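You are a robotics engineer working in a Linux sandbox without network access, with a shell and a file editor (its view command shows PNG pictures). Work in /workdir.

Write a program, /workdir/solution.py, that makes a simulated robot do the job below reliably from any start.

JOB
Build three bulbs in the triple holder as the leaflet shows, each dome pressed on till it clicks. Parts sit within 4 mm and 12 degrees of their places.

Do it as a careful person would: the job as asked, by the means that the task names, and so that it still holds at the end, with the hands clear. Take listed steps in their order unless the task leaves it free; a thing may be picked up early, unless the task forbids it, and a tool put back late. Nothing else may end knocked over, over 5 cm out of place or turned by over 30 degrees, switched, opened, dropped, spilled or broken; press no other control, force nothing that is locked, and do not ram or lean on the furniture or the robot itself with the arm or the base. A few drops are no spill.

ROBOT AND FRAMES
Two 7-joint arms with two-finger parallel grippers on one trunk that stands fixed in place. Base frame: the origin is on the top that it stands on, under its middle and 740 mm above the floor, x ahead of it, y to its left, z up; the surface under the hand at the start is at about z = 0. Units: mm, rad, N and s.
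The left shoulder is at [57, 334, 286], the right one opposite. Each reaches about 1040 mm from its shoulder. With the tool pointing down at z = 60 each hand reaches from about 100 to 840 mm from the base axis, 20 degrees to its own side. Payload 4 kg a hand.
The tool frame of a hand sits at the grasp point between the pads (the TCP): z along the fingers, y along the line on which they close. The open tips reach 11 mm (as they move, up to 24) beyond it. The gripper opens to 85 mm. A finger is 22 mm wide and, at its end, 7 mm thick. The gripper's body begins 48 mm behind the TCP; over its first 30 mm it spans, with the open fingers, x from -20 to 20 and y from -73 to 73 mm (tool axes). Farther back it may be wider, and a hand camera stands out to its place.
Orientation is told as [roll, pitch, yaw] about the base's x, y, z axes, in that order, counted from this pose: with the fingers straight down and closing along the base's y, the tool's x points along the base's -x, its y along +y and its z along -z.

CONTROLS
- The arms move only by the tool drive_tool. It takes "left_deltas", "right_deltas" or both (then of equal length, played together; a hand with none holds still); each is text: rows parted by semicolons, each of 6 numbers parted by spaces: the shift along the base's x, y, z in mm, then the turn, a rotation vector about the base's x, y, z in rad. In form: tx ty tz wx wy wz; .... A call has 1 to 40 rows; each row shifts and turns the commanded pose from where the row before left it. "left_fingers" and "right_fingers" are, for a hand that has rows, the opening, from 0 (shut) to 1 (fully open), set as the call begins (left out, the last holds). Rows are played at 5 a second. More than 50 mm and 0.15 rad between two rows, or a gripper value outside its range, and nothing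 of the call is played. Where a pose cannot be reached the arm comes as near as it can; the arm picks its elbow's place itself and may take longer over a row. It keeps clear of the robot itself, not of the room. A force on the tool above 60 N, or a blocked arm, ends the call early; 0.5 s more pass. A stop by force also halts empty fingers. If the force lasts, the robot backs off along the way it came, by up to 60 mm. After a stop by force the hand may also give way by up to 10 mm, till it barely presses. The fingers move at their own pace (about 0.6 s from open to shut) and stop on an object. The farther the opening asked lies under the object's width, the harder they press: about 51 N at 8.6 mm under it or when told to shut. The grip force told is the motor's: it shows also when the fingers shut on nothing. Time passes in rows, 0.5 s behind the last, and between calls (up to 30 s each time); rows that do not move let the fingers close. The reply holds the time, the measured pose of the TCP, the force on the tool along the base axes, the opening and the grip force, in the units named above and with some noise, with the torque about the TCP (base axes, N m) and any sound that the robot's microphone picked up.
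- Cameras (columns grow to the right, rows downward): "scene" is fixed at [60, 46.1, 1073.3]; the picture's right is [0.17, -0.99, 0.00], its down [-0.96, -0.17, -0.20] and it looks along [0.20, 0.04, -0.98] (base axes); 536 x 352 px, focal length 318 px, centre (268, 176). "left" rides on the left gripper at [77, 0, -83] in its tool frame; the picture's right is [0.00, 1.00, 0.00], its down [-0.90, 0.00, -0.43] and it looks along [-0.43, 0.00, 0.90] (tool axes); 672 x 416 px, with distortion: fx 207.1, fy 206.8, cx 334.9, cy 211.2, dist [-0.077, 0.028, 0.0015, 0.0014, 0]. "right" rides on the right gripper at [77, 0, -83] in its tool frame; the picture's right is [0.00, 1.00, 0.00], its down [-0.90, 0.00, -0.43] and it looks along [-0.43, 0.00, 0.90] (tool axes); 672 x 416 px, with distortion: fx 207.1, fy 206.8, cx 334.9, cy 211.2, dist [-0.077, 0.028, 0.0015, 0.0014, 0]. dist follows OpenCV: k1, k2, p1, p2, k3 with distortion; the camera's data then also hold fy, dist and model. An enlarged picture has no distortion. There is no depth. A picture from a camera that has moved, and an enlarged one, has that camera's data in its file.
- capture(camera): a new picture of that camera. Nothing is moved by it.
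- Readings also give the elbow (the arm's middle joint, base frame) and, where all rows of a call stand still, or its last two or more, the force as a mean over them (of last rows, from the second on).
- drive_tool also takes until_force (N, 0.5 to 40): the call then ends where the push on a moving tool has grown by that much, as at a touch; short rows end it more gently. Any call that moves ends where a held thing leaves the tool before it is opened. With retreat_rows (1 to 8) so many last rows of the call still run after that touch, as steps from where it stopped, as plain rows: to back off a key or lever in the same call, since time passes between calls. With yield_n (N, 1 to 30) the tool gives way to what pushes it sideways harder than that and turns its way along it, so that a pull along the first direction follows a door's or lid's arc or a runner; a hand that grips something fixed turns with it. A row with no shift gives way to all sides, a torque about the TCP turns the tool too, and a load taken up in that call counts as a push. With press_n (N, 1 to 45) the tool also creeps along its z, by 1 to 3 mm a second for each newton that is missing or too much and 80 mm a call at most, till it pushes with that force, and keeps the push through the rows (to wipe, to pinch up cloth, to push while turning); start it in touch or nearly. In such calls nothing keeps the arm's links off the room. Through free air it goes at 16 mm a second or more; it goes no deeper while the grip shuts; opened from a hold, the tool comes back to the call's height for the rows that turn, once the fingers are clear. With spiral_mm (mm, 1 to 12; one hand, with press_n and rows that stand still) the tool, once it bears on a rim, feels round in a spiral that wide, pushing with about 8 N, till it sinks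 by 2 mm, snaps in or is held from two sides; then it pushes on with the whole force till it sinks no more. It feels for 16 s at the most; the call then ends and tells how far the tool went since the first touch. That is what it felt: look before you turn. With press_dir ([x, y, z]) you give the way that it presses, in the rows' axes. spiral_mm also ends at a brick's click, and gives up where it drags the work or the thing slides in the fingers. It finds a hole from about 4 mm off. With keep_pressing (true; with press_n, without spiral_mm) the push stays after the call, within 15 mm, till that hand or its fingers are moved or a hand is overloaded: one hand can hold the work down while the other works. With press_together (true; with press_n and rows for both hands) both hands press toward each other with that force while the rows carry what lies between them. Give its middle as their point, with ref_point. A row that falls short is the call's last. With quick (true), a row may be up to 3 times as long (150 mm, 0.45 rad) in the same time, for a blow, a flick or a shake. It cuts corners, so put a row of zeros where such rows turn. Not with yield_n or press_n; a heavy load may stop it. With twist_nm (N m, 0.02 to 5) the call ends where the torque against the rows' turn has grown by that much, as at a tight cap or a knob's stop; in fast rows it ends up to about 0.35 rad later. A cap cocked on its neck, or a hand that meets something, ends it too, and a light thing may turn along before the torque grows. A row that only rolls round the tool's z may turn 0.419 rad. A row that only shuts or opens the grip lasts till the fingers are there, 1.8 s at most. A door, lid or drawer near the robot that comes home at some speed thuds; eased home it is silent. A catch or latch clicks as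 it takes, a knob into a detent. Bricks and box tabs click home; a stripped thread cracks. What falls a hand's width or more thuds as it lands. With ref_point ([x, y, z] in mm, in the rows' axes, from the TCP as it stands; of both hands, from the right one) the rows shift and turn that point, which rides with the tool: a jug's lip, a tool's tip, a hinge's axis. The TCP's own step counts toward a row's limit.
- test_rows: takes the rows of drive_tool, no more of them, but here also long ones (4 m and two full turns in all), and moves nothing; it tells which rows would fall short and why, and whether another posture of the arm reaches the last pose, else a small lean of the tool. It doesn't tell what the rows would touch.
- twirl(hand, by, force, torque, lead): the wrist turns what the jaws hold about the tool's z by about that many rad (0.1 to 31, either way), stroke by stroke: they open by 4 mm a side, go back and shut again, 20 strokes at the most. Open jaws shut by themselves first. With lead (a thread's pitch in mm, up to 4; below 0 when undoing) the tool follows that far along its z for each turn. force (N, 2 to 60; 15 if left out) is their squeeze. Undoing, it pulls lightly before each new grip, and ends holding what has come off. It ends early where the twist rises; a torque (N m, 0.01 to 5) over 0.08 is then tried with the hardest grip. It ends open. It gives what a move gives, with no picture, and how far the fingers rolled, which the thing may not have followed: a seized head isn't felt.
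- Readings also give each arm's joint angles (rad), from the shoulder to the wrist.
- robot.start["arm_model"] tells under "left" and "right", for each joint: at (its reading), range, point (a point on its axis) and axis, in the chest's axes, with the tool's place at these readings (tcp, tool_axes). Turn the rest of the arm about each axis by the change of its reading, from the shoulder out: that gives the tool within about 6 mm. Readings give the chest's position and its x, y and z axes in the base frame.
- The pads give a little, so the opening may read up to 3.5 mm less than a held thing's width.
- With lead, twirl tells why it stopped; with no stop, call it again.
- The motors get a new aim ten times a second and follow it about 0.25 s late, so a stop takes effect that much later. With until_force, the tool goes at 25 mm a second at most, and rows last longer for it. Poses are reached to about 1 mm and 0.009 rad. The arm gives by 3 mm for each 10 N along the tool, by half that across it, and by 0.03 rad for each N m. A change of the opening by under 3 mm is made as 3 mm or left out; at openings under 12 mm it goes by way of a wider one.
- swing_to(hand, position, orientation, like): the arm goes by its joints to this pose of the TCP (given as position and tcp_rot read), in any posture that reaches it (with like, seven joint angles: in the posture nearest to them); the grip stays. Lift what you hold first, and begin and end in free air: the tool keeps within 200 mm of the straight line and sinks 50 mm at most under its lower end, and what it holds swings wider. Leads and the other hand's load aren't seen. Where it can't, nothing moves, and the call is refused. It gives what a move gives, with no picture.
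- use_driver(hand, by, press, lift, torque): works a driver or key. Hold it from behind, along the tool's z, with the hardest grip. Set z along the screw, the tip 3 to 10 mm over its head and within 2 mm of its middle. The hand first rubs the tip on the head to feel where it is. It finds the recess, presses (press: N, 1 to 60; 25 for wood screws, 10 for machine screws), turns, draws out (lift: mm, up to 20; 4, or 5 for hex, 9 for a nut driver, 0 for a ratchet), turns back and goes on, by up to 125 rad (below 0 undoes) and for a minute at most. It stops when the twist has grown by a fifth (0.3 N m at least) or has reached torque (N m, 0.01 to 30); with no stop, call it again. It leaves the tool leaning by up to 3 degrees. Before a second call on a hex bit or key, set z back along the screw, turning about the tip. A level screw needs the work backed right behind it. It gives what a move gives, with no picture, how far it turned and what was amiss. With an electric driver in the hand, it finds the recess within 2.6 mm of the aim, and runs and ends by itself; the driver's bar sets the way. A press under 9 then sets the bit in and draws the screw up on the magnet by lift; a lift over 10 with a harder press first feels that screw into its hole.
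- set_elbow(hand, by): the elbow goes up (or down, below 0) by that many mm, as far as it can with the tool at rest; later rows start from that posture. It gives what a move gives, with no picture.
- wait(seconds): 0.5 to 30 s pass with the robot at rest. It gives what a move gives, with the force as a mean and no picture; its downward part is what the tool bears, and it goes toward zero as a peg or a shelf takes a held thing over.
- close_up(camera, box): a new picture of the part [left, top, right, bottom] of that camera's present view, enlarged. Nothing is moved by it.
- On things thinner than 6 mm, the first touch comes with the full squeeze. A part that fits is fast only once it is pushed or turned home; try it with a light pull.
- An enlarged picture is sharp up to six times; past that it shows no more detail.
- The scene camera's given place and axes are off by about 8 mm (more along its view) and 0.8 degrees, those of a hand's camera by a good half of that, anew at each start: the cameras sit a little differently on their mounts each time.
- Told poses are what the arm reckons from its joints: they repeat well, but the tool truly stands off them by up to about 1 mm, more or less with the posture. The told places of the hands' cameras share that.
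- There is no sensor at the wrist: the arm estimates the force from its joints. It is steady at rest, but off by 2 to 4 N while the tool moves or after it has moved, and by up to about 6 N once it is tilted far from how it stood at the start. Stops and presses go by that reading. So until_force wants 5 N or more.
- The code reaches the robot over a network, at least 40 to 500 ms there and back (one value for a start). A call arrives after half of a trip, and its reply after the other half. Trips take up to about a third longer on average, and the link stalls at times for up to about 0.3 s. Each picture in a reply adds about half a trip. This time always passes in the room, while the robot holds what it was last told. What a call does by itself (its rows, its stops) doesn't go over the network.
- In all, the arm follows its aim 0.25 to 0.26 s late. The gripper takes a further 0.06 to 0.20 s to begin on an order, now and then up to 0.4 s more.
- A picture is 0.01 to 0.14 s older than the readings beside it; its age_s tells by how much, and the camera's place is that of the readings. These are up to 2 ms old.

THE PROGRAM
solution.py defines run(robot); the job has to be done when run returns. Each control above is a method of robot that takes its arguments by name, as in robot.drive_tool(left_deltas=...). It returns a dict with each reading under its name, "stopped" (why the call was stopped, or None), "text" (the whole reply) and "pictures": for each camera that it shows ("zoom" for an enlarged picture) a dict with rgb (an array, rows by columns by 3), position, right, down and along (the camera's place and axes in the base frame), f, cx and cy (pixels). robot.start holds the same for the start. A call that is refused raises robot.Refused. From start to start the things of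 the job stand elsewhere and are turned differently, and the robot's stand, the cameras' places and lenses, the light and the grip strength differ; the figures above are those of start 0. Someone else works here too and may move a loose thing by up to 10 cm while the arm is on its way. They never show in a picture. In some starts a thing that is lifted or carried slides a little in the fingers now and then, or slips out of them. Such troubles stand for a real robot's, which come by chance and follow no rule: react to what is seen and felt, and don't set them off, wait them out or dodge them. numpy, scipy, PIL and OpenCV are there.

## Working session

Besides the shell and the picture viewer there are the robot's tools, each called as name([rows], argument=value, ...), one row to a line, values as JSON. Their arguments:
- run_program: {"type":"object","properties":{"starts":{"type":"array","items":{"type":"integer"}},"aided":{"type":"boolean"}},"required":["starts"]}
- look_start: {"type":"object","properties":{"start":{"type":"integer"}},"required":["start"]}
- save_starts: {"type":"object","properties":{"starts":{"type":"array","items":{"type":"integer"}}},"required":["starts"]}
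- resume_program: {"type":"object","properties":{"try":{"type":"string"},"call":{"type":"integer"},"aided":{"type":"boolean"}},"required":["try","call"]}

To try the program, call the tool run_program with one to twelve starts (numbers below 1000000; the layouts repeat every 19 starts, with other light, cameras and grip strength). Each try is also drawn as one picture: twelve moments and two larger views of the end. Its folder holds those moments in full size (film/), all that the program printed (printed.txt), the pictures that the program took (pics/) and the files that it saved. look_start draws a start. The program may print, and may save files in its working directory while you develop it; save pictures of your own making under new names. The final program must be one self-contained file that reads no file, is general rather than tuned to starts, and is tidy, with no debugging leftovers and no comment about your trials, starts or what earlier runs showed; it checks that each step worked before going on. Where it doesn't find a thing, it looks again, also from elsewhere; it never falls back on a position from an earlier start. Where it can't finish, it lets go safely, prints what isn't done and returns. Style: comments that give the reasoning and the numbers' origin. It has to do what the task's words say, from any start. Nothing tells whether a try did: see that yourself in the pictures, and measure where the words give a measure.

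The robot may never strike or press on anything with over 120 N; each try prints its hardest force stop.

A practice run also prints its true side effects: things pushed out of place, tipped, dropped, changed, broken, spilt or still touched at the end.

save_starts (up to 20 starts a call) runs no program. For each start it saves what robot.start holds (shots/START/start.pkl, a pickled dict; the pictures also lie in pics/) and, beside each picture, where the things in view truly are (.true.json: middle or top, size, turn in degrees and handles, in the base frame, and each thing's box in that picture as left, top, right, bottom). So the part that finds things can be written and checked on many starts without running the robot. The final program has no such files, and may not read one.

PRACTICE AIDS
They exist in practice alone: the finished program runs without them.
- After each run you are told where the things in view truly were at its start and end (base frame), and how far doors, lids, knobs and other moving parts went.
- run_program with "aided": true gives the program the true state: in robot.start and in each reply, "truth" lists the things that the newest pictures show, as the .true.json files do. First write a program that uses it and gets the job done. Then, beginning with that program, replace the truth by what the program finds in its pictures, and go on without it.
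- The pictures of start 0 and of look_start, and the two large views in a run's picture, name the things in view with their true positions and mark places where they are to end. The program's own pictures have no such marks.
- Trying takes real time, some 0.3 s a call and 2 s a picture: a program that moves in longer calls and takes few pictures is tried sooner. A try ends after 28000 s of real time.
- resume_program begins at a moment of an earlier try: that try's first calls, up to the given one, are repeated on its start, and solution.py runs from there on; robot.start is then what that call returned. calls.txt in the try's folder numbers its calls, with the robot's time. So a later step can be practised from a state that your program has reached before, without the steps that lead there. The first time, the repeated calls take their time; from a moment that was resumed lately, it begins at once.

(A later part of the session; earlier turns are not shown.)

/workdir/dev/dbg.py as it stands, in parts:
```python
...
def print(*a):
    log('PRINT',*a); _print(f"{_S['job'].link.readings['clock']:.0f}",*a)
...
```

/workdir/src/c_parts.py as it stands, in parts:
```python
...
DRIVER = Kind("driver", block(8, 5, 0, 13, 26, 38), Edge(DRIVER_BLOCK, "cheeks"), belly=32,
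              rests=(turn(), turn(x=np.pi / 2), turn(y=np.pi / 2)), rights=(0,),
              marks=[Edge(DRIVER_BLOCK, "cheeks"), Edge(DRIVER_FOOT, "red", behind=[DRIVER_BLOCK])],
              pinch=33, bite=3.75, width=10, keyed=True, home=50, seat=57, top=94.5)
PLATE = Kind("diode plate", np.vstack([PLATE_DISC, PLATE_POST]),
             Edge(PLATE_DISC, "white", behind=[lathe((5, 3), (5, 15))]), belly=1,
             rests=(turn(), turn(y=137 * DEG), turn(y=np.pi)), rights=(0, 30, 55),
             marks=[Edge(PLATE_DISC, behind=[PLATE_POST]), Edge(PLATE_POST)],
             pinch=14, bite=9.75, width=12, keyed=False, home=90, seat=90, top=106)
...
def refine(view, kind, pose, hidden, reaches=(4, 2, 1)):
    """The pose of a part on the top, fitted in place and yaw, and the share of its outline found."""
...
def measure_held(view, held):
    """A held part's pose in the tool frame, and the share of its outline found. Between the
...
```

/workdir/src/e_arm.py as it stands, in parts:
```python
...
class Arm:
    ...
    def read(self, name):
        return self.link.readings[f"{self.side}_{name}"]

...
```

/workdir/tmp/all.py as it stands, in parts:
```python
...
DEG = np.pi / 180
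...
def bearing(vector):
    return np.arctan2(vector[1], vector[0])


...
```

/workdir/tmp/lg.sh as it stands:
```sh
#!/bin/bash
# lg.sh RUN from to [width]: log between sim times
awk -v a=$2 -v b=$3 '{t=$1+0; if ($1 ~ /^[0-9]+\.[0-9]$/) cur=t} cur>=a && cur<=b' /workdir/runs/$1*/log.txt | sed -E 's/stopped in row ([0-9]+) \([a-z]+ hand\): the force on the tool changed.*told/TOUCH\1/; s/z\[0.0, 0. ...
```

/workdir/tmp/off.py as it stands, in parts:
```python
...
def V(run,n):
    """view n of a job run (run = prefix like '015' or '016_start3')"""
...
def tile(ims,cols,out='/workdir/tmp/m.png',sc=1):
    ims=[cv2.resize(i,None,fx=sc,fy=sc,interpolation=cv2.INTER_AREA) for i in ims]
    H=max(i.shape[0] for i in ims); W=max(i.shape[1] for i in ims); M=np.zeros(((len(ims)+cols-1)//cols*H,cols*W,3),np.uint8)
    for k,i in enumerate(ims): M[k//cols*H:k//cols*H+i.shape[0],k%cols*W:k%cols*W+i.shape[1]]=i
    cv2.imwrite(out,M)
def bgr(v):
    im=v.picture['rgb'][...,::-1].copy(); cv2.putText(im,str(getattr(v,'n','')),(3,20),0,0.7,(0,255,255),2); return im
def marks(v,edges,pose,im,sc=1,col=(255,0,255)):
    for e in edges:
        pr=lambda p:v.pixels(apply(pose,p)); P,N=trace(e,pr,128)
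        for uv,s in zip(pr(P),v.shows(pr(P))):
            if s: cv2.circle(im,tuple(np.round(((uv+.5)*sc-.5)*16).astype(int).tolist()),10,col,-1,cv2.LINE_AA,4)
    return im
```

```bash
cd /workdir; tmp/lg.sh 018_start34 280 312 150 | head -40; echo ......; tmp/lg.sh 018_start34 435 465 150 | head -50
```

```text
  280.5   . drive r 4  [359.4, -22.0, 66.7] F [1.0, 0.9, -2.5] g 16.1 q3 -0.176 ez 522   
  283.4   . drive r 11 {'until_force': 6} [360.3, -21.2, 54.8] F [1.4, 1.9, -1.1] g 16.1 q3 -0.175 ez 514 stopped in row 11 (right hand): the force on
  285.2   . drive r 3 {'fingers': 0.34} [360.3, -21.2, 54.7] F [1.6, 2.0, -1.6] g 28.7 q3 -0.175 ez 514   
  286.8   . drive r 5  [360.2, 2.8, 87.2] F [1.1, 0.9, -1.8] g 28.7 q3 -0.182 ez 519   
  286.8 next_pair driver
  286.8   -> (<driver [  60.2 -255.4   32. ] yaw 33 zz 1.00 s0.54 t0.73 o1>, 1)
  286.8 inspect <driver [  60.2 -255.4   32. ] yaw 33 zz 1.00 s0.54 t0.73 o1>
  286.8   face [60.197, -255.438, 32.0] 215.00
  289.9     . drive r 11  [287.5, -298.3, 248.4] F [0.5, 0.3, -1.6] g 28.7 q3 0.136 ez 707   
  292.8     . drive r 11  [215.0, -598.4, 410.5] F [0.4, 0.2, 0.6] g 28.7 q3 1.152 ez 705   
  295.3     . drive l 9  [436.8, 329.3, 400.7] F [0.1, 0.2, -1.5] g 66.8 q3 1.752 ez 682   
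  296.9     . set_e l 1 {'by': 19.4} [436.6, 329.1, 401.0] F [-0.6, 0.2, -0.9] g 66.8 q3 2.133 ez 698   
  300.1     . drive l 10  [389.3, 42.6, 393.0] F [-1.1, 1.3, -0.7] g 66.8 q3 1.538 ez 618   REACH
  300.9     . drive l 1  [388.7, 41.5, 393.9] F [-1.2, 0.8, -1.6] g 66.8 q3 1.585 ez 625   REACH
  301.7     . drive l 1  [388.0, 39.2, 394.5] F [-1.2, 0.9, -2.1] g 66.8 q3 1.58 ez 625   REACH
  302.5     . drive l 1  [388.2, 38.7, 394.2] F [-1.2, 0.6, -2.4] g 66.8 q3 1.581 ez 625   REACH
  302.5     !! the left arm fell 27 mm short
  302.5   !! the left arm fell 27 mm short
  302.5 PRINT Trying again: the left arm fell 27 mm short.
  302.5 recover
  302.5   face [388.2, 38.7, 0.0] 300
  304.6     . drive l 6  [320.9, 78.0, 217.2] F [-1.4, -0.3, 0.4] g 66.8 q3 1.648 ez 626   
  306.3     . set_e l 1 {'by': 69.48} [321.5, 77.5, 217.5] F [-2.6, 0.2, -0.1] g 66.8 q3 2.098 ez 681   
  306.3     -> left
  306.3   V35 left f 207
  306.3   note_parts (V35)
  306.3     -> None 
                    <diode plate [ 141.9 -204.     1. ] yaw 0 zz 1.00 s0.78 t1.07 o1>
                    <driver [  60.2 -255.4   32. ] yaw 33 zz 1.00 s0.54 t0.73 o1>
                    <driver [361.2 -26.9  32. ] yaw 0 zz 1.00 s0.60 t0.52 o1>
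                    <dome [435.5 201.9  11. ] yaw -0 zz 1.00 s0.71 t0.46 o1>
                    <dome [357.7  69.4  11. ] yaw 0 zz 1.00 s0.46 t0.39 o1>
                    <dome [ 373.8 -187.9   11. ] yaw 0 zz 1.00 s0.80 t0.47 o1>
                    <diode plate [ 343.6 -422.2    1. ] yaw -0 zz 1.00 s0.73 t0.44 o1>
                    <diode plate [ 375.1 -271.5    1. ] yaw 0 zz 1.00 s0.86 t0.40 o1>
                    <driver [ 124.6 -446.4   32. ] yaw 0 zz 1.00 s0.60 t0.38 o1> cpu0.4
  306.3 next_pair driver
  306.3   -> (<driver [ 124.6 -446.4   32. ] yaw 0 zz 1.00 s0.60 t0.38 o1>, 0)
  306.3 inspect <driver [ 124.6 -446.4   32. ] yaw 0 zz 1.00 s0.60 t0.38 o1>
  306.3   face [124.622, -446.393, 32.0] 215.00
......
  435.9   . drive l 3 {'fingers': 0.16} [252.2, -86.6, 113.5] F [0.2, -0.7, 5.3] g 13.6 q3 -0.241 ez 637   
  437.7   . drive l 6  [250.3, -85.9, 151.1] F [-0.5, 0.5, -2.7] g 13.3 q3 -0.26 ez 650   
  437.7 finish driver
  437.7   look_into 2 driver (left, right)
  437.7     face [249.709, -83.741, 94.5] 255 (left, right) 2
  439.1       . drive l 3  [249.5, -5.7, 172.7] F [-2.6, -0.7, -0.1] g 13.3 q3 -0.284 ez 680   
  439.1       -> left
  439.1     V48 left f 597
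  439.1     is_home V48 driver P[249.71 -83.74   0.  ]h90.0
  439.1       -> True
  439.1     -> (left, True)
  439.1 next_pair driver
  439.1   -> (<driver [  60.2 -255.4   32. ] yaw 33 zz 1.00 s0.54 t0.73 o1>, 0)
  439.1 inspect <driver [  60.2 -255.4   32. ] yaw 33 zz 1.00 s0.54 t0.73 o1>
  439.1   face [60.197, -255.438, 32.0] 215.00
  441.9     . drive l 10  [60.6, -178.9, 381.4] F [-2.2, 0.4, 0.2] g 13.3 q3 -0.335 ez 653   
  441.9     -> left
  441.9   V49 left f 969
  441.9   V50 left f 207
  441.9   note_parts (V49, V50)
  441.9     -> None 
                    <driver [  60.4 -255.4   32. ] yaw 35 zz 1.00 s0.84 t1.33 o1>
                    <diode plate [ 142.3 -204.4    1. ] yaw -0 zz 1.00 s0.92 t1.32 o1>
                    <dome [ 371.4 -188.    11. ] yaw 0 zz 1.00 s0.86 t0.40 o1>
                    <diode plate [ 377.  -271.1    1. ] yaw 0 zz 1.00 s0.81 t0.39 o1>
                    <dome [435.5 201.9  11. ] yaw -0 zz 1.00 s0.71 t0.46 o1>
                    <diode plate [ 346.  -422.2    1. ] yaw 0 zz 1.00 s0.83 t0.40 o1>
                    <dome [357.7  69.4  11. ] yaw 0 zz 1.00 s0.46 t0.39 o1> cpu0.5
  441.9   -> <driver [  60.4 -255.4   32. ] yaw 35 zz 1.00 s0.84 t1.33 o1>
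  441.9 fetch <driver [  60.4 -255.4   32. ] yaw 35 zz 1.00 s0.84 t1.33 o1> 0
  447.6   . drive l 12  [373.8, 16.1, 390.6] F [-1.0, 0.7, -0.9] g 13.3 q3 -0.089 ez 686   
  450.4   . drive l 11  [435.3, 330.5, 400.6] F [-1.0, -0.2, 0.1] g 13.3 q3 0.23 ez 702   
  452.8   . drive l 9  [278.7, 549.5, 409.7] F [-2.1, -0.5, -0.8] g 13.3 q3 0.564 ez 707   
  454.3   . drive r 3 {'fingers': 0.37} [215.6, -598.1, 409.1] F [-0.5, 0.2, 0.6] g 31.5 q3 0.763 ez 706   
  457.7   . drive r 12  [265.9, -291.1, 246.1] F [-0.9, 0.4, -0.1] g 31.5 q3 -0.113 ez 705   
  460.3   . drive r 10  [77.3, -221.7, 83.0] F [1.1, 1.6, -3.6] g 31.5 q3 -0.461 ez 592   
  460.3   take <driver [  60.4 -255.4   32. ] yaw 35 zz 1.00 s0.84 t1.33 o1> Pick(right h65 l-45 w16.7)
  460.3     V51 right f 1099
  460.3     !! a driver has moved
  460.3   !! a driver has moved
  460.3 PRINT Trying again: a driver has moved.
  460.3 recover
  462.0   . drive r 5  [90.3, -195.7, 111.5] F [0.2, 1.8, -2.9] g 31.5 q3 -0.483 ez 609   
  462.0   face [77.3, -221.7, 0.0] 300
  464.9     . drive r 10  [280.7, -296.7, 260.2] F [1.0, 1.6, -1.4] g 31.5 q3 -0.066 ez 705   
```

```bash
cd /workdir; tmp/lg.sh 018_start36 560 602 150 | head -70
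```

```text
  563.1   . drive l 10  [216.3, 597.4, 410.4] F [0.6, 2.0, 0.5] g 13.7 q3 0.841 ez 706   
  567.0   . drive r 15  [-143.2, -456.5, 270.2] F [-0.5, -1.0, -0.6] g 24.8 q3 1.19 ez 598   
  569.7   . set_e r 1 {'by': 108.38} [-143.0, -456.7, 270.2] F [0.3, 0.1, 0.1] g 24.8 q3 1.414 ez 703   
  572.9   . drive r 12  [-34.0, -188.9, 129.8] F [-0.7, -0.9, -1.0] g 24.8 q3 2.426 ez 658   
  574.1   . drive r 3  [-2.3, -208.1, 64.6] F [-0.4, -0.2, 0.9] g 24.8 q3 2.553 ez 623   
  574.1   take <diode plate [  20.4 -220.6    1. ] yaw 0 zz 1.00 s1.00 t1.74 o1> Pick(right h150 l-30 w12.0)
  574.1     V65 right f 1232
  576.7     . drive r 9 {'until_force': 12} [15.9, -218.6, 32.0] F [0.4, 0.1, 1.6] g 24.8 q3 2.676 ez 598   
  578.4     . drive r 3 {'fingers': 0.0} [15.9, -218.6, 32.0] F [0.3, 0.0, 1.9] g 12.4 q3 2.676 ez 598   
  579.6     . drive r 3  [16.5, -218.3, 57.2] F [-0.7, -1.1, 0.2] g 12.4 q3 2.592 ez 621   
  579.6   -> (right, None)  cpu1.3
  579.6 set_down right
  582.7   . drive r 4  [-39.6, -186.4, 170.6] F [-0.4, -1.4, -0.6] g 12.4 q3 2.361 ez 676   
  586.5   . drive r 12  [368.2, -185.5, 169.0] F [-1.4, -1.5, 0.0] g 12.4 q3 2.738 ez 694   
  590.1   . drive r 11  [412.4, 188.8, 169.6] F [-1.4, -0.4, -0.1] g 12.4 q3 2.604 ez 524   
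  592.4   . drive r 5  [472.4, 153.5, 44.2] F [-0.5, -0.9, -0.4] g 12.4 q3 2.616 ez 473   
  595.5   . drive r 11 {'until_force': 6} [473.1, 154.3, 32.1] F [0.4, -0.3, 0.7] g 12.4 q3 2.621 ez 465 stopped in row 11 (right hand): the force on 
  596.9   . drive r 3 {'fingers': 0.3} [473.5, 153.3, 32.3] F [0.0, 0.0, 0.6] g 26.0 q3 2.616 ez 465   
  598.7   . drive r 5  [456.5, 164.3, 67.3] F [-0.3, -1.2, -1.6] g 26.0 q3 2.592 ez 482   
  598.7 next_pair diode plate
  598.7   -> (<diode plate [360. 150.   1.] yaw 150 zz 1.00 s1.00 t0.00 o1>, 2)
  598.7 inspect <diode plate [360. 150.   1.] yaw 150 zz 1.00 s1.00 t0.00 o1>
  598.7   face [360.0, 150.0, 1.0] 215.00
  598.7     test failed right P[ 453.92 -260.54  410.  ]h10.0z[0.0, 0.0, -1.0]
  598.7     test failed right P[ 453.92 -260.54  410.  ]h10.0z[0.0, 0.0, -1.0]
  598.7     test failed right P[ 453.92 -260.54  410.  ]h10.0z[0.0, 0.0, -1.0]
  598.7     test failed right P[ 453.92 -260.54  410.  ]h10.0z[0.0, 0.0, -1.0]
  598.7     !! no free way for the right arm
  598.7   !! no free way for the right arm
  598.7 PRINT Trying again: no free way for the right arm.
  598.7 recover
  601.1   . drive r 5  [439.1, 173.3, 102.2] F [0.4, 0.2, -0.9] g 26.0 q3 2.571 ez 497   
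  601.1   face [456.5, 164.3, 0.0] 300
  601.1     test failed right P[ 453.92 -260.54  410.  ]h10.0z[0.0, 0.0, -1.0]
  601.1     test failed right P[ 453.92 -260.54  410.  ]h10.0z[0.0, 0.0, -1.0]
  601.1     test failed right P[ 453.92 -260.54  410.  ]h10.0z[0.0, 0.0, -1.0]
  601.1     test failed right P[ 453.92 -260.54  410.  ]h10.0z[0.0, 0.0, -1.0]
  601.1     !! no free way for the right arm
  601.1   !! no free way for the right arm
  601.1 PRINT Trying again: no free way for the right arm.
  601.1 recover
```

```bash
cd /workdir; tmp/lg.sh 018_start27 455 521 160 | head -90
```

```text
  456.1   . drive r 3  [390.8, -447.8, 67.3] F [-0.6, 0.2, -0.7] g 24.9 q3 0.089 ez 654   
  456.1   take <diode plate [ 391.1 -446.4    1. ] yaw 0 zz 1.00 s0.99 t1.67 o1> Pick(right h345 l0 w12.0)
  456.1     V60 right f 1200
  458.6     . drive r 8 {'until_force': 12} [390.0, -445.3, 29.6] F [0.1, 0.1, 0.6] g 24.9 q3 0.07 ez 633   
  460.1     . drive r 3 {'fingers': 0.0} [390.1, -445.6, 29.7] F [0.1, -0.1, 0.9] g 12.3 q3 0.07 ez 633   
  461.4     . drive r 3  [389.7, -445.2, 54.6] F [-1.1, 1.1, -1.3] g 12.3 q3 0.086 ez 648   
  461.4   -> (right, 0)
  461.4 insert right 0
  463.0   . drive r 3  [389.9, -445.5, 130.4] F [-0.9, 0.4, -1.6] g 12.3 q3 0.115 ez 680   
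  465.2   . drive r 7  [247.6, -280.2, 138.0] F [0.0, 0.5, -0.3] g 12.3 q3 -0.152 ez 706   
  465.2   V61 right f 412
  465.2   measure_held V61 <diode plate [ 0.2 -0.  28.7] yaw -15 zz -1.00 s1.00 t0.00 o1>
  465.2     -> (P[-1.13 -0.2  32.28]h-15.0z[0.008, 0.001, -1.0], 1.00)
  465.2   find_seat V61 right 0 arr(416, 672)
  465.2     -> P[ 300.32 -264.32    0.  ]h90.2
  466.9   . drive r 2  [302.4, -263.4, 137.6] F [-0.2, -0.6, -1.0] g 12.3 q3 -0.155 ez 701   
  466.9   lower right P[ 301.21 -264.25  122.29]h15.2z[0.008, 0.001, -1.0] 94.50
  467.8     . drive r 1  [300.8, -264.5, 133.4] F [0.7, 0.2, 0.3] g 12.3 q3 -0.154 ez 701   
  468.6     . drive r 1  [301.2, -264.2, 131.7] F [0.6, -0.1, 0.5] g 12.3 q3 -0.152 ez 701   
  469.5     . drive r 1  [301.1, -264.3, 129.2] F [0.2, 0.1, 0.5] g 12.3 q3 -0.152 ez 700   
  471.7     . drive r 7 {'until_force': 7} [301.4, -263.8, 122.1] F [0.5, 0.5, 0.7] g 12.3 q3 -0.148 ez 699 stopped in row 7 (right hand): the force on the tool
  471.7     -> True
  473.2   . drive r 3 {'fingers': 0.24} [301.0, -264.0, 121.5] F [-0.1, 0.4, -0.5] g 20.1 q3 -0.147 ez 698   
  475.0   . drive r 6  [300.4, -264.0, 161.9] F [0.4, 0.8, -1.1] g 20.1 q3 -0.157 ez 705   
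  475.0 finish diode plate
  475.0   look_into 0 diode plate (right, left)
  475.0     face [300.234, -264.615, 94.5] 255 (right, left) 0
  476.6       . drive r 3  [223.1, -265.2, 172.1] F [1.7, 0.1, -0.6] g 20.1 q3 -0.195 ez 704   
  476.6       -> right
  476.6     V62 right f 602
  476.6     is_home V62 diode plate P[ 300.84 -264.93    0.  ]h90.2
  476.6       -> False
  476.6     -> (right, False)
  476.6   !! a diode plate is not in its place
  476.6 PRINT Trying again: a diode plate is not in its place.
  476.6 recover
  476.6   face [223.1, -265.2, 0.0] 300
  479.3     . drive r 7  [289.7, -409.7, 291.1] F [-0.1, 0.8, -0.5] g 20.1 q3 0.173 ez 703   
  481.6     . drive r 8  [214.3, -598.4, 410.3] F [0.2, 0.9, -0.4] g 20.1 q3 0.574 ez 707   
  485.2     . drive l 10  [434.7, 427.1, 346.3] F [0.7, -0.7, 0.2] g 14.1 q3 1.169 ez 688   
  488.2     . drive l 11  [458.5, 89.7, 280.7] F [-0.2, -0.7, -0.5] g 14.1 q3 0.871 ez 657   
  492.2     . drive l 13  [186.0, -199.2, 217.7] F [0.4, -1.1, -0.2] g 14.1 q3 0.616 ez 612   
  492.2     -> left
  492.2   V63 left f 207
  492.2   note_parts (V63)
  492.2     -> None 
                    <dome [ 422.  -213.6   11. ] yaw 0 zz 1.00 s0.61 t0.39 o1>
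                    <dome [534.9  74.7  11. ] yaw -0 zz 1.00 s0.60 t0.44 o1>
                    <diode plate [ 137.7 -248.1    1. ] yaw 0 zz 1.00 s0.59 t0.37 o1>
                    <dome [ 64.2 165.7  11. ] yaw 0 zz 1.00 s0.42 t0.27 o1> cpu0.1
  492.2 next_pair diode plate
  492.2   search diode plate
  492.2     face [560.0, -350.0, 0.0] 360.00 (right)
  496.9       . drive l 13  [459.0, 87.8, 280.8] F [-1.2, -1.3, -0.6] g 14.1 q3 0.878 ez 656   
  499.8       . drive l 11  [435.5, 428.7, 346.5] F [0.2, -0.8, -0.8] g 14.1 q3 1.187 ez 687   
  503.2       . drive l 10  [216.0, 597.7, 409.1] F [0.3, -1.6, 0.0] g 14.1 q3 1.25 ez 702   
  506.7       . drive r 13  [318.5, -490.5, 427.1] F [-0.2, -0.8, -0.8] g 20.1 q3 0.246 ez 706   
  506.7       -> right
  506.7     V64 right f 207
  506.7     note_parts (V64)
  506.7       -> None 
 cpu0.4
  506.7     face [320.0, -600.0, 0.0] 360.00 (right)
  510.8       . drive r 13  [281.7, -533.0, 277.0] F [0.1, 0.0, -0.8] g 20.1 q3 0.375 ez 706   
  510.8       -> right
  510.8     V65 right f 207
  510.8     note_parts (V65)
  510.8       -> None 
 cpu0.1
  510.8     face [320.0, -330.0, 0.0] 360.00 (right)
  513.9       . drive r 9  [242.7, -329.8, 277.8] F [-0.2, -0.5, -0.9] g 20.1 q3 -0.012 ez 691   
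  513.9       -> right
  513.9     V66 right f 207
  513.9     note_parts (V66)
  513.9       -> None 
                    <dome [ 422.7 -212.6   11. ] yaw -0 zz 1.00 s0.61 t0.44 o1> cpu0.1
  513.9     face [100.0, -200.0, 0.0] 360.00 (right)
  517.2       . drive r 9  [32.9, -161.0, 276.8] F [0.6, -0.9, -1.0] g 20.1 q3 -0.735 ez 607   
  520.3       . set_e r 1 {'by': 79.61} [33.8, -161.1, 277.0] F [0.0, -1.0, 0.1] g 20.1 q3 -0.321 ez 684   
  520.3       -> right
  520.3     V67 right f 207
  520.3     note_parts (V67)
  520.3       -> None 
                    <dome [ 67.2 165.7  11. ] yaw 0 zz 1.00 s0.74 t0.25 o1> cpu0.2
  520.3     face [320.0, -20.0, 0.0] 360.00 (right)
  520.3       !! no camera can be brought over the place
  520.3     note_parts ()
  520.3       -> None 
 cpu0.0
  520.3     face [100.0, 200.0, 0.0] 360.00 (left)
```

```bash
cd /workdir; cat > tmp/t3.py <<'E'
exec(open('/workdir/tmp/off.py').read())
v=V('018_start34',51); p=[p for p in v.room.parts if p.kind is DRIVER][0]
pose,s=refine(v,DRIVER,p.pose,v.robot); print(p.pose[:3,3],pose[:3,3],s,bearing(pose[:2,0])/DEG)
a=marks(v,[DRIVER.edge],pose,marks(v,[DRIVER.edge],p.pose,bgr(v),col=(255,255,0)))
b=cv2.cvtColor((np.maximum(v.cheeks,v.robot*.3)*255).astype(np.uint8),cv2.COLOR_GRAY2BGR)
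v=V('018_start27',61); P,s=measure_held(v,v.arm.held); c=marks(v,PLATE.marks,v.tool@P,marks(v,PLATE.marks,v.tool@v.arm.held.pose,bgr(v),col=(255,255,0)))
tile([a,b,c,bgr(V('018_start27',62))],2)
E
python tmp/t3.py; grep -A1 measure_held runs/018_*/log.txt | grep -v '^--' | sed -E 's/ yaw.*//; s/ +/ /g; s/runs.018_//; s/.log.txt.//' | paste - - | cut -c1-150
```

```text
[  60.43 -255.38    0.  ] [  60.43 -255.38    0.  ] 0.0 34.5412202391435
start27 153.5 measure_held V20 <housing [-1.2 -0. 10. ]	start27 153.5 -> (P[-0.76 -0.41 67.97]h-75.1z[0.005, 0.003, -1.0], 0.87) cpu0.0
start27 185.2 measure_held V25 <housing [-0.1 0.1 10.3]	start27 185.2 -> (P[-0.34 -0.01 68.28]h-89.8z[0.009, -0.005, -1.0], 0.91) cpu0.0
start27 214.8 measure_held V30 <housing [ 0.9 -0. 10.7]	start27 214.8 -> (P[-0.39 -0.1 68.66]h-90.2z[-0.0, 0.0, -1.0], 0.87) cpu0.0
start27 292.7 measure_held V38 <driver [-0.1 -0. 21.9]	start27 292.7 -> (P[-0.43 1.28 53.27]h0.1z[0.005, 0.0, -1.0], 0.64) cpu0.3
start27 370.3 measure_held V46 <driver [ 0.8 0. 22.7]	start27 370.3 -> (P[-0.87 0.93 55.45]h0.2z[0.023, -0.002, -1.0], 0.53) cpu0.3
start27 399.9 measure_held V51 <driver [-0.4 0. 22.1]	start27 399.9 -> (P[-1.33 0.13 55.11]h179.9z[0.01, -0.002, -1.0], 0.52) cpu0.3
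start27 436.9 measure_held V56 <diode plate [ 0.6 -0.1 28.6]	start27 436.9 -> (P[ 0.67 -0.03 29.64]h0.2z[0.002, 0.003, -1.0], 0.91) cpu0.0
start27 465.2 measure_held V61 <diode plate [ 0.2 -0. 28.7]	start27 465.2 -> (P[-1.13 -0.2 32.28]h-15.0z[0.008, 0.001, -1.0], 1.00) cpu0.3
start34 149.5 measure_held V20 <housing [ 0.5 -0. 10.8]	start34 149.5 -> (P[-0.31 -0.03 68.77]h165.0z[0.004, 0.004, -1.0], 0.98) cpu0.0
start34 177.7 measure_held V25 <housing [-0.1 -0. 10.3]	start34 177.7 -> (P[-0.32 0.32 68.33]h135.0z[0.006, 0.004, -1.0], 0.95) cpu0.0
start34 224.9 measure_held V30 <housing [-0.1 0. 10.1]	start34 224.9 -> (P[-1.76 0.69 68.01]h29.9z[0.005, -0.0, -1.0], 0.95) cpu0.0
start34 383.7 measure_held V42 <driver [ 0.3 -0.1 22.1]	start34 383.7 -> (P[ 2.01 0.94 51.73]h-179.9z[0.009, 0.003, -1.0], 0.64) cpu0.3
start34 427.1 measure_held V47 <driver [-0.8 -0. 22.6]	start34 427.1 -> (P[-1.44 0.68 54.78]h0.1z[0.008, 0.0, -1.0], 0.54) cpu0.3
start36 153.5 measure_held V20 <housing [ 0.1 0. 10.3]	start36 153.5 -> (P[-1.15 -0.1 68.23]h165.3z[0.009, -0.002, -1.0], 0.98) cpu0.0
start36 184.5 measure_held V25 <housing [-0.4 0. 10.1]	start36 184.5 -> (P[-0.92 0.46 65.9 ]h-45.0z[0.012, -0.002, -1.0], 0.94) cpu0.5
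start36 193.5 measure_held V26 <housing [-0.2 0.3 7.9]	start36 193.5 -> (P[-1.6 -0.22 65.77]h-45.0z[0.012, -0.002, -1.0], 0.93) cpu0.0
start36 202.1 measure_held V27 <housing [-0.9 -0.3 7.8]	start36 202.1 -> (P[-1.42 -0.59 65.69]h-45.0z[0.014, -0.002, -1.0], 0.96) cpu0.0
start36 286.0 measure_held V35 <housing [ 0.5 -0. 10.1]	start36 286.0 -> (P[ 0.52 -1.11 68.06]h-150.0z[0.005, 0.004, -1.0], 0.96) cpu0.0
start36 365.1 measure_held V43 <driver [ 0.2 0. 22.5]	start36 365.1 -> (P[ 0.67 0.07 54.07]h-179.8z[-0.008, -0.002, -1.0], 0.56) cpu0.3
start36 404.1 measure_held V48 <driver [ 0.6 0. 22.3]	start36 404.1 -> (P[-2.1 0.8 55.61]h-179.7z[-0.007, -0.002, -1.0], 0.65) cpu0.3
start36 440.8 measure_held V53 <driver [ 0.6 0. 22.2]	start36 440.8 -> (P[ 1.18 0.46 53.79]h-179.8z[-0.008, 0.0, -1.0], 0.53) cpu0.3
start36 477.9 measure_held V58 <diode plate [ 0.5 -0.1 27.9]	start36 477.9 -> (P[-0.85 1.53 28.92]h-15.0z[0.007, 0.002, -1.0], 0.99) cpu0.0
```

View /workdir/tmp/m.png

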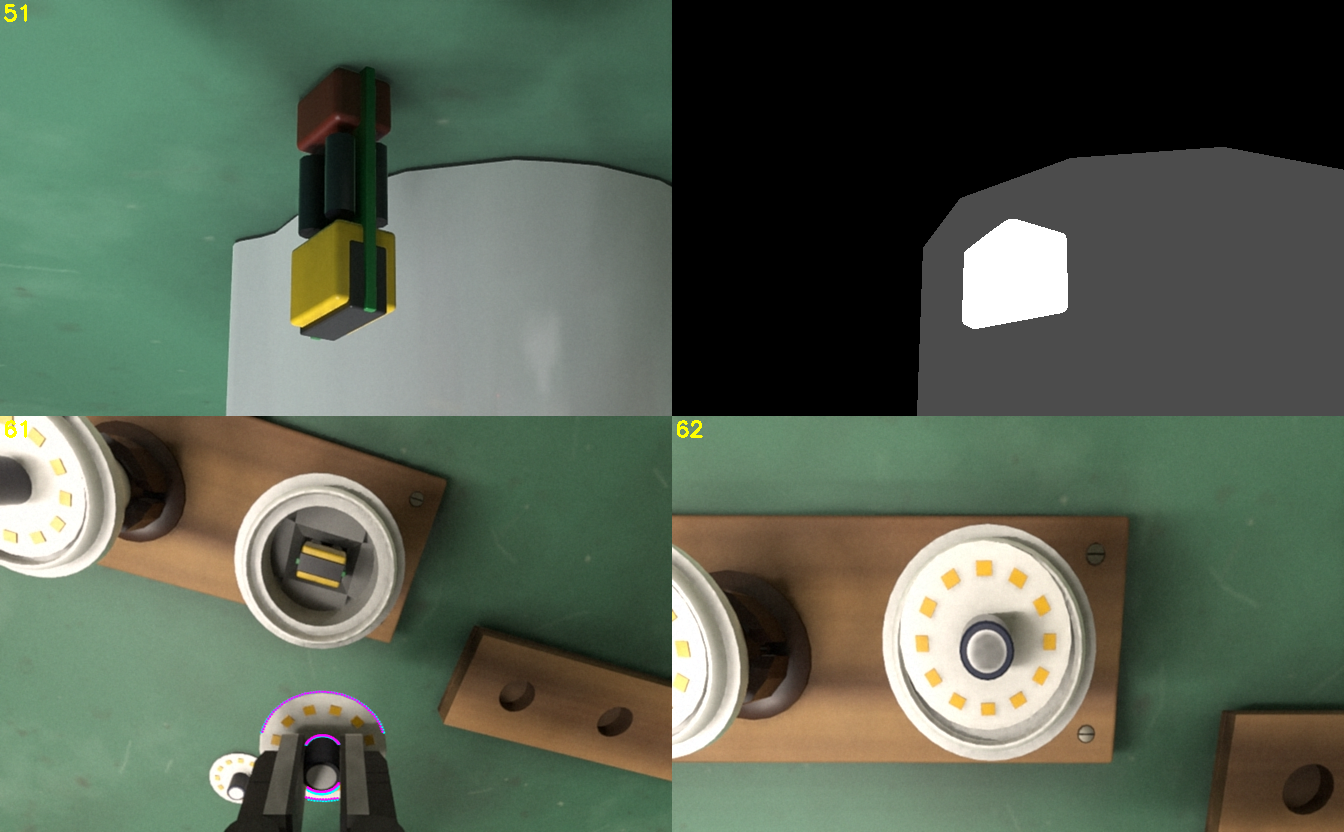

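```bash
cd /workdir && wc -l src/* && cat build.sh && cat src/a_geom* src/b_view*
```

```text
  131 src/a_geom.py
  132 src/b_view.py
  129 src/c_fit.py
  325 src/c_parts.py
  214 src/d_room.py
  375 src/e_arm.py
  514 src/f_job.py
 1820 total
#!/bin/bash
# dev build: ./build.sh [extra dev files]; final build: ./build.sh final
cd /workdir
if [ "$1" = final ]; then cat src/[a-z]_*.py > solution.py; else cat src/[a-z]_*.py dev/dbg.py "$@" > solution.py; fi
python -c "import ast;ast.parse(open('solution.py').read())" && python -m pyflakes solution.py 2>/dev/null | head
"""Build three LED bulbs in the triple holder, in the leaflet's order.

The hand cameras map the bench and are calibrated on the holder. Then the three housings,
the three drivers, the three diode plates and the three domes go in, one by one: look at the
part, take it, measure it in the hand together with its seat, lower it till it touches, let
go and look at the result. Each dome is pressed on its crown till the click is heard.

Units are mm, rad and N. A pose is a 4 x 4 matrix in the base frame unless stated otherwise.
"""
import itertools
from collections import namedtuple
from dataclasses import dataclass
from functools import cached_property

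import cv2
import numpy as np
from scipy.ndimage import gaussian_filter1d, map_coordinates
from scipy.spatial.transform import Rotation

DEG = np.pi / 180


class Trouble(Exception):
    """A step did not go as planned; the job looks again and tries anew."""


# ---------------------------------------------------------------------------------------------
# Geometry
# ---------------------------------------------------------------------------------------------

def shift(x=0.0, y=0.0, z=0.0):
    pose = np.eye(4)
    pose[:3, 3] = x, y, z
    return pose


def turn(x=0.0, y=0.0, z=0.0):
    """The pose that turns by a rotation vector."""
    pose = np.eye(4)
    pose[:3, :3] = cv2.Rodrigues(np.array([x, y, z], float))[0]
    return pose


def turn_between(start, end):
    """The rotation vector, in base axes, that takes one pose's axes to the other's."""
    return Rotation.from_matrix(end[:3, :3] @ start[:3, :3].T).as_rotvec()


def apply(pose, points):
    return np.asarray(points, float) @ pose[:3, :3].T + pose[:3, 3]


def wrap(angle, period=2 * np.pi):
    return (angle + period / 2) % period - period / 2


def bearing(vector):
    return np.arctan2(vector[1], vector[0])


def apart(a, b):
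    """The distance between two points as seen from above."""
    return np.hypot(a[0] - b[0], a[1] - b[1])


def ring(radius, z, count=32):
    angles = np.arange(count) * 2 * np.pi / count
    return np.c_[radius * np.cos(angles), radius * np.sin(angles), np.full(count, float(z))]


def lathe(*profile):
    """The points of a round body, from (radius, z) pairs."""
    return np.vstack([ring(radius, z) for radius, z in profile])


def frame(x0, x1, y0, y1, z):
    """The corners of a level rectangle and the middles of its sides."""
    x, y = (x0 + x1) / 2, (y0 + y1) / 2
    return np.c_[[x0, x, x1, x1, x1, x, x0, x0], [y0, y0, y0, y, y1, y1, y1, y], np.full(8, z)]


def block(half_x, half_y, *heights):
    return np.vstack([frame(-half_x, half_x, -half_y, half_y, float(z)) for z in heights])


def loft(first, last, count):
    """Loops of points, evenly spaced from one loop to another."""
    return np.vstack([first + (last - first) * t for t in np.linspace(0, 1, count)])


# ---------------------------------------------------------------------------------------------
# The hand
# ---------------------------------------------------------------------------------------------

FULL_GAP = 85.0
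CAMERA = np.array([77.0, 0.0, -83.0])   # in the tool frame
DOWN = np.diag([1.0, -1.0, -1.0, 1.0])  # fingers down, camera toward the base's x


def tool_pose(point, heading, lean=0.0):
    """The tool at a point, its camera toward `heading`, its body leaning from the camera."""
    return shift(*point) @ turn(z=heading) @ turn(y=-lean) @ DOWN


def tip_reach(gap):
    """How far the fingertips stand beyond the TCP: they swing on links of 57 mm."""
    return np.sqrt(57.15 ** 2 - (gap / 2 - 5.35) ** 2) - 32.4


def finger_pieces(gap):
    """The fingers and the palm as convex pieces, in the tool frame."""
    tip, pad = tip_reach(gap), gap / 2
    # A finger is 22 x 7 at its end, 14 thick from 7 behind it, and 38 long; its links then
    # spread out to the knuckles.
    end, back, root = (frame(-11, 11, pad, pad + thick, tip - behind)
                       for thick, behind in ((7, 0), (14, 7), (15, 38)))
    finger = np.vstack([end, loft(back, root, 4)])
    links = loft(frame(-14, 14, pad, pad + 26, tip - 40), frame(-20, 20, 10, 76, -75), 4)
    links = np.vstack([links, frame(-20, 20, 10, 76, -105)])
    palm = loft(frame(-25, 25, -35, 35, -48), frame(-38, 38, -38, 38, -110), 4)
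    return [finger, links, finger * [1, -1, 1], links * [1, -1, 1], palm]


def hand_points(gap):
    """Points all over the hand, its camera and the wrist, in the tool frame."""
    wrist = loft(ring(47, -115, 12), ring(47, -355, 12), 9)
    camera = loft(frame(55, 104, -24, 24, -62), frame(40, 104, -24, 24, -125), 4)
    housing = loft(frame(30, 80, -48, 48, -150), frame(30, 80, -48, 48, -195), 2)
    return np.vstack(finger_pieces(gap) + [wrist, camera, housing])


# ---------------------------------------------------------------------------------------------
# Pictures
# ---------------------------------------------------------------------------------------------

TABLE_HUE = np.array([0.36, -0.11])  # log(G/R) and log(R/B) of the green top in neutral light


def hues(rgb):
    """log(G/R) and log(R/B): unlike brightness they stay put in the hand's shadow."""
    logs = np.log(rgb + 5)
    return np.stack([logs[..., 1] - logs[..., 0], logs[..., 0] - logs[..., 2]], -1)


def colour_cast(picture):
    """A camera's colour cast, from how it shows the green top."""
    rgb = cv2.GaussianBlur(picture["rgb"].astype(np.float32), (0, 0), 1)
    hue = hues(rgb)
    green = (hue[..., 0] > 0.22) & (rgb[..., 1] > 50)
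    return np.median(hue[green], 0) - TABLE_HUE if green.sum() > 2000 else np.zeros(2)


def ramp(value, low, high):
    return np.clip((value - low) / (high - low), 0, 1)


def sample(field, uv):
    return map_coordinates(field, [uv[..., 1], uv[..., 0]], order=1, mode="nearest")


class View:
    """A picture of a hand camera, with its colours sorted and the robot masked out."""

    def __init__(self, picture, arm):
        self.picture, self.arm, self.tool = picture, arm, arm.pose
        self.rgb = picture["rgb"].astype(np.float32)
        smooth = cv2.GaussianBlur(self.rgb, (0, 0), 0.7)
        hue = hues(smooth) - arm.cast
        green, warm = hue[..., 0], hue[..., 1]
        self.light = smooth.mean(-1)
        # Each ramp lies midway between two materials, as (green, warm): white (0, 0.05),
        # top (0.36, -0.11), wood (-0.25, 0.6), yellow (-0.15, 1.4), red (-1.0, 1.2).
        self.green = ramp(green, 0.10, 0.26) * ramp(self.light, 12, 24)
        self.wood = ramp(warm, 0.25, 0.45) * ramp(-green, 0.05, 0.15)
        self.white = (ramp(green, 0.28, 0.08) * ramp(warm, 0.5, 0.2) * ramp(-green, 0.25, 0.1)
                      * ramp(self.light, 25, 55))
        # Wood in deep shadow is as warm as yellow is, so the darker a pixel, the more it must show.
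        self.yellow = ramp(green + warm - 9 / (self.light + 1), 0.3, 0.65) * ramp(green, 0.3, 0.15)
        self.red = ramp(-green, 0.2, 0.6)
        # Bright for wood, dark for the top and the sockets, and linear, so edges stay in place.
        self.ruddy = (self.rgb[..., 0] - 0.6 * self.rgb[..., 1]) / 40
        self.robot = self.cover([apply(self.tool, piece) for piece in finger_pieces(arm.gap)]
                                + arm.link.robot_pieces(arm), grow=2)

    @cached_property
    def cheeks(self):
        """The yellow, filled in over the grey core that parts a driver's two cheeks."""
        middle = self.hit(np.array(self.light.shape[::-1]) / 2, 30)
        width = max(int(9 * self.scale(middle)) | 1, 3)
        joined = cv2.morphologyEx((self.yellow > 0.3).astype(np.uint8), cv2.MORPH_CLOSE, np.ones((width, width)))
        filled = np.zeros(joined.shape, np.float32)
        for contour in cv2.findContours(joined, cv2.RETR_EXTERNAL, cv2.CHAIN_APPROX_SIMPLE)[0]:
            left, top, across, down = cv2.boundingRect(contour)
            if max(across, down) < 4 * width:
                peak = self.yellow[top:top + down, left:left + across].max()
                cv2.fillConvexPoly(filled, cv2.convexHull(contour), float(peak))
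        return filled

    def camera(self, fix=None):
        """The camera's place and axes; `fix` is its shift and turn on the mount."""
        fix = self.arm.fix if fix is None else fix
        axes = np.array([self.picture[name] for name in ("right", "down", "along")])
        return self.picture["position"] + fix[:3] @ axes, turn(*fix[3:6])[:3, :3] @ axes

    def depth(self, points):
        place, axes = self.camera()
        return (np.asarray(points, float) - place) @ axes[2]

    def scale(self, point):
        """Pixels to the millimetre at a point."""
        return self.picture["f"] / max(self.depth(point), 20)

    def pixels(self, points, fix=None):
        picture = self.picture
        place, axes = self.camera(fix)
        local = (np.asarray(points, float) - place) @ axes.T
        # Points beside or behind the lens are kept far outside the picture, on their side.
        depth = np.maximum(local[..., 2], np.hypot(local[..., 0], local[..., 1]) / 3 + 1e-6)
        x, y = local[..., 0] / depth, local[..., 1] / depth
        if "dist" in picture:
            k1, k2, p1, p2, _ = picture["dist"]
            r2 = x * x + y * y
            gain = 1 + k1 * r2 + k2 * r2 * r2
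            x, y = (x * gain + 2 * p1 * x * y + p2 * (r2 + 2 * x * x),
                    y * gain + 2 * p2 * x * y + p1 * (r2 + 2 * y * y))
        # The centre is counted from the picture's corner, array indices from a pixel's middle.
        return np.stack([picture["f"] * x + picture["cx"] - 0.5,
                         picture.get("fy", picture["f"]) * y + picture["cy"] - 0.5], -1)

    def hit(self, uv, z):
        """Where the ray through a pixel meets the level z."""
        picture = self.picture
        lens = np.array([[picture["f"], 0, picture["cx"] - 0.5],
                         [0, picture.get("fy", picture["f"]), picture["cy"] - 0.5], [0, 0, 1]])
        flat = cv2.undistortPoints(np.array([[uv]], float), lens,
                                   np.asarray(picture.get("dist", np.zeros(5)), float))[0, 0]
        place, axes = self.camera()
        ray = np.r_[flat, 1] @ axes
        return place + ray * (z - place[2]) / min(ray[2], -1e-3)

    def steepness(self, points):
        """The cosine of the angle between the sight line to a point and the vertical."""
        sight = self.camera()[0] - np.asarray(points, float)
        return sight[..., 2] / np.linalg.norm(sight, axis=-1)

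    def cover(self, pieces, grow=0):
        """The mask of the pixels that these convex pieces take up."""
        mask = np.zeros(self.light.shape, np.uint8)
        for piece in pieces:
            front = piece[self.depth(piece) > 5]
            if len(front) > 2:
                cv2.fillConvexPoly(mask, cv2.convexHull(self.pixels(front).round().astype(np.int32)), 1)
        return cv2.dilate(mask, np.ones((2 * grow + 1,) * 2, np.uint8)) > 0

    def shows(self, uv, hidden=None):
        """Which of these pixels lie in the picture and are not masked."""
        height, width = self.light.shape
        u, v = uv[..., 0].round().astype(int), uv[..., 1].round().astype(int)
        within = (u > 1) & (u < width - 2) & (v > 1) & (v < height - 2)
        hidden = self.robot if hidden is None else hidden
        return within & ~hidden[v.clip(0, height - 1), u.clip(0, width - 1)]
```

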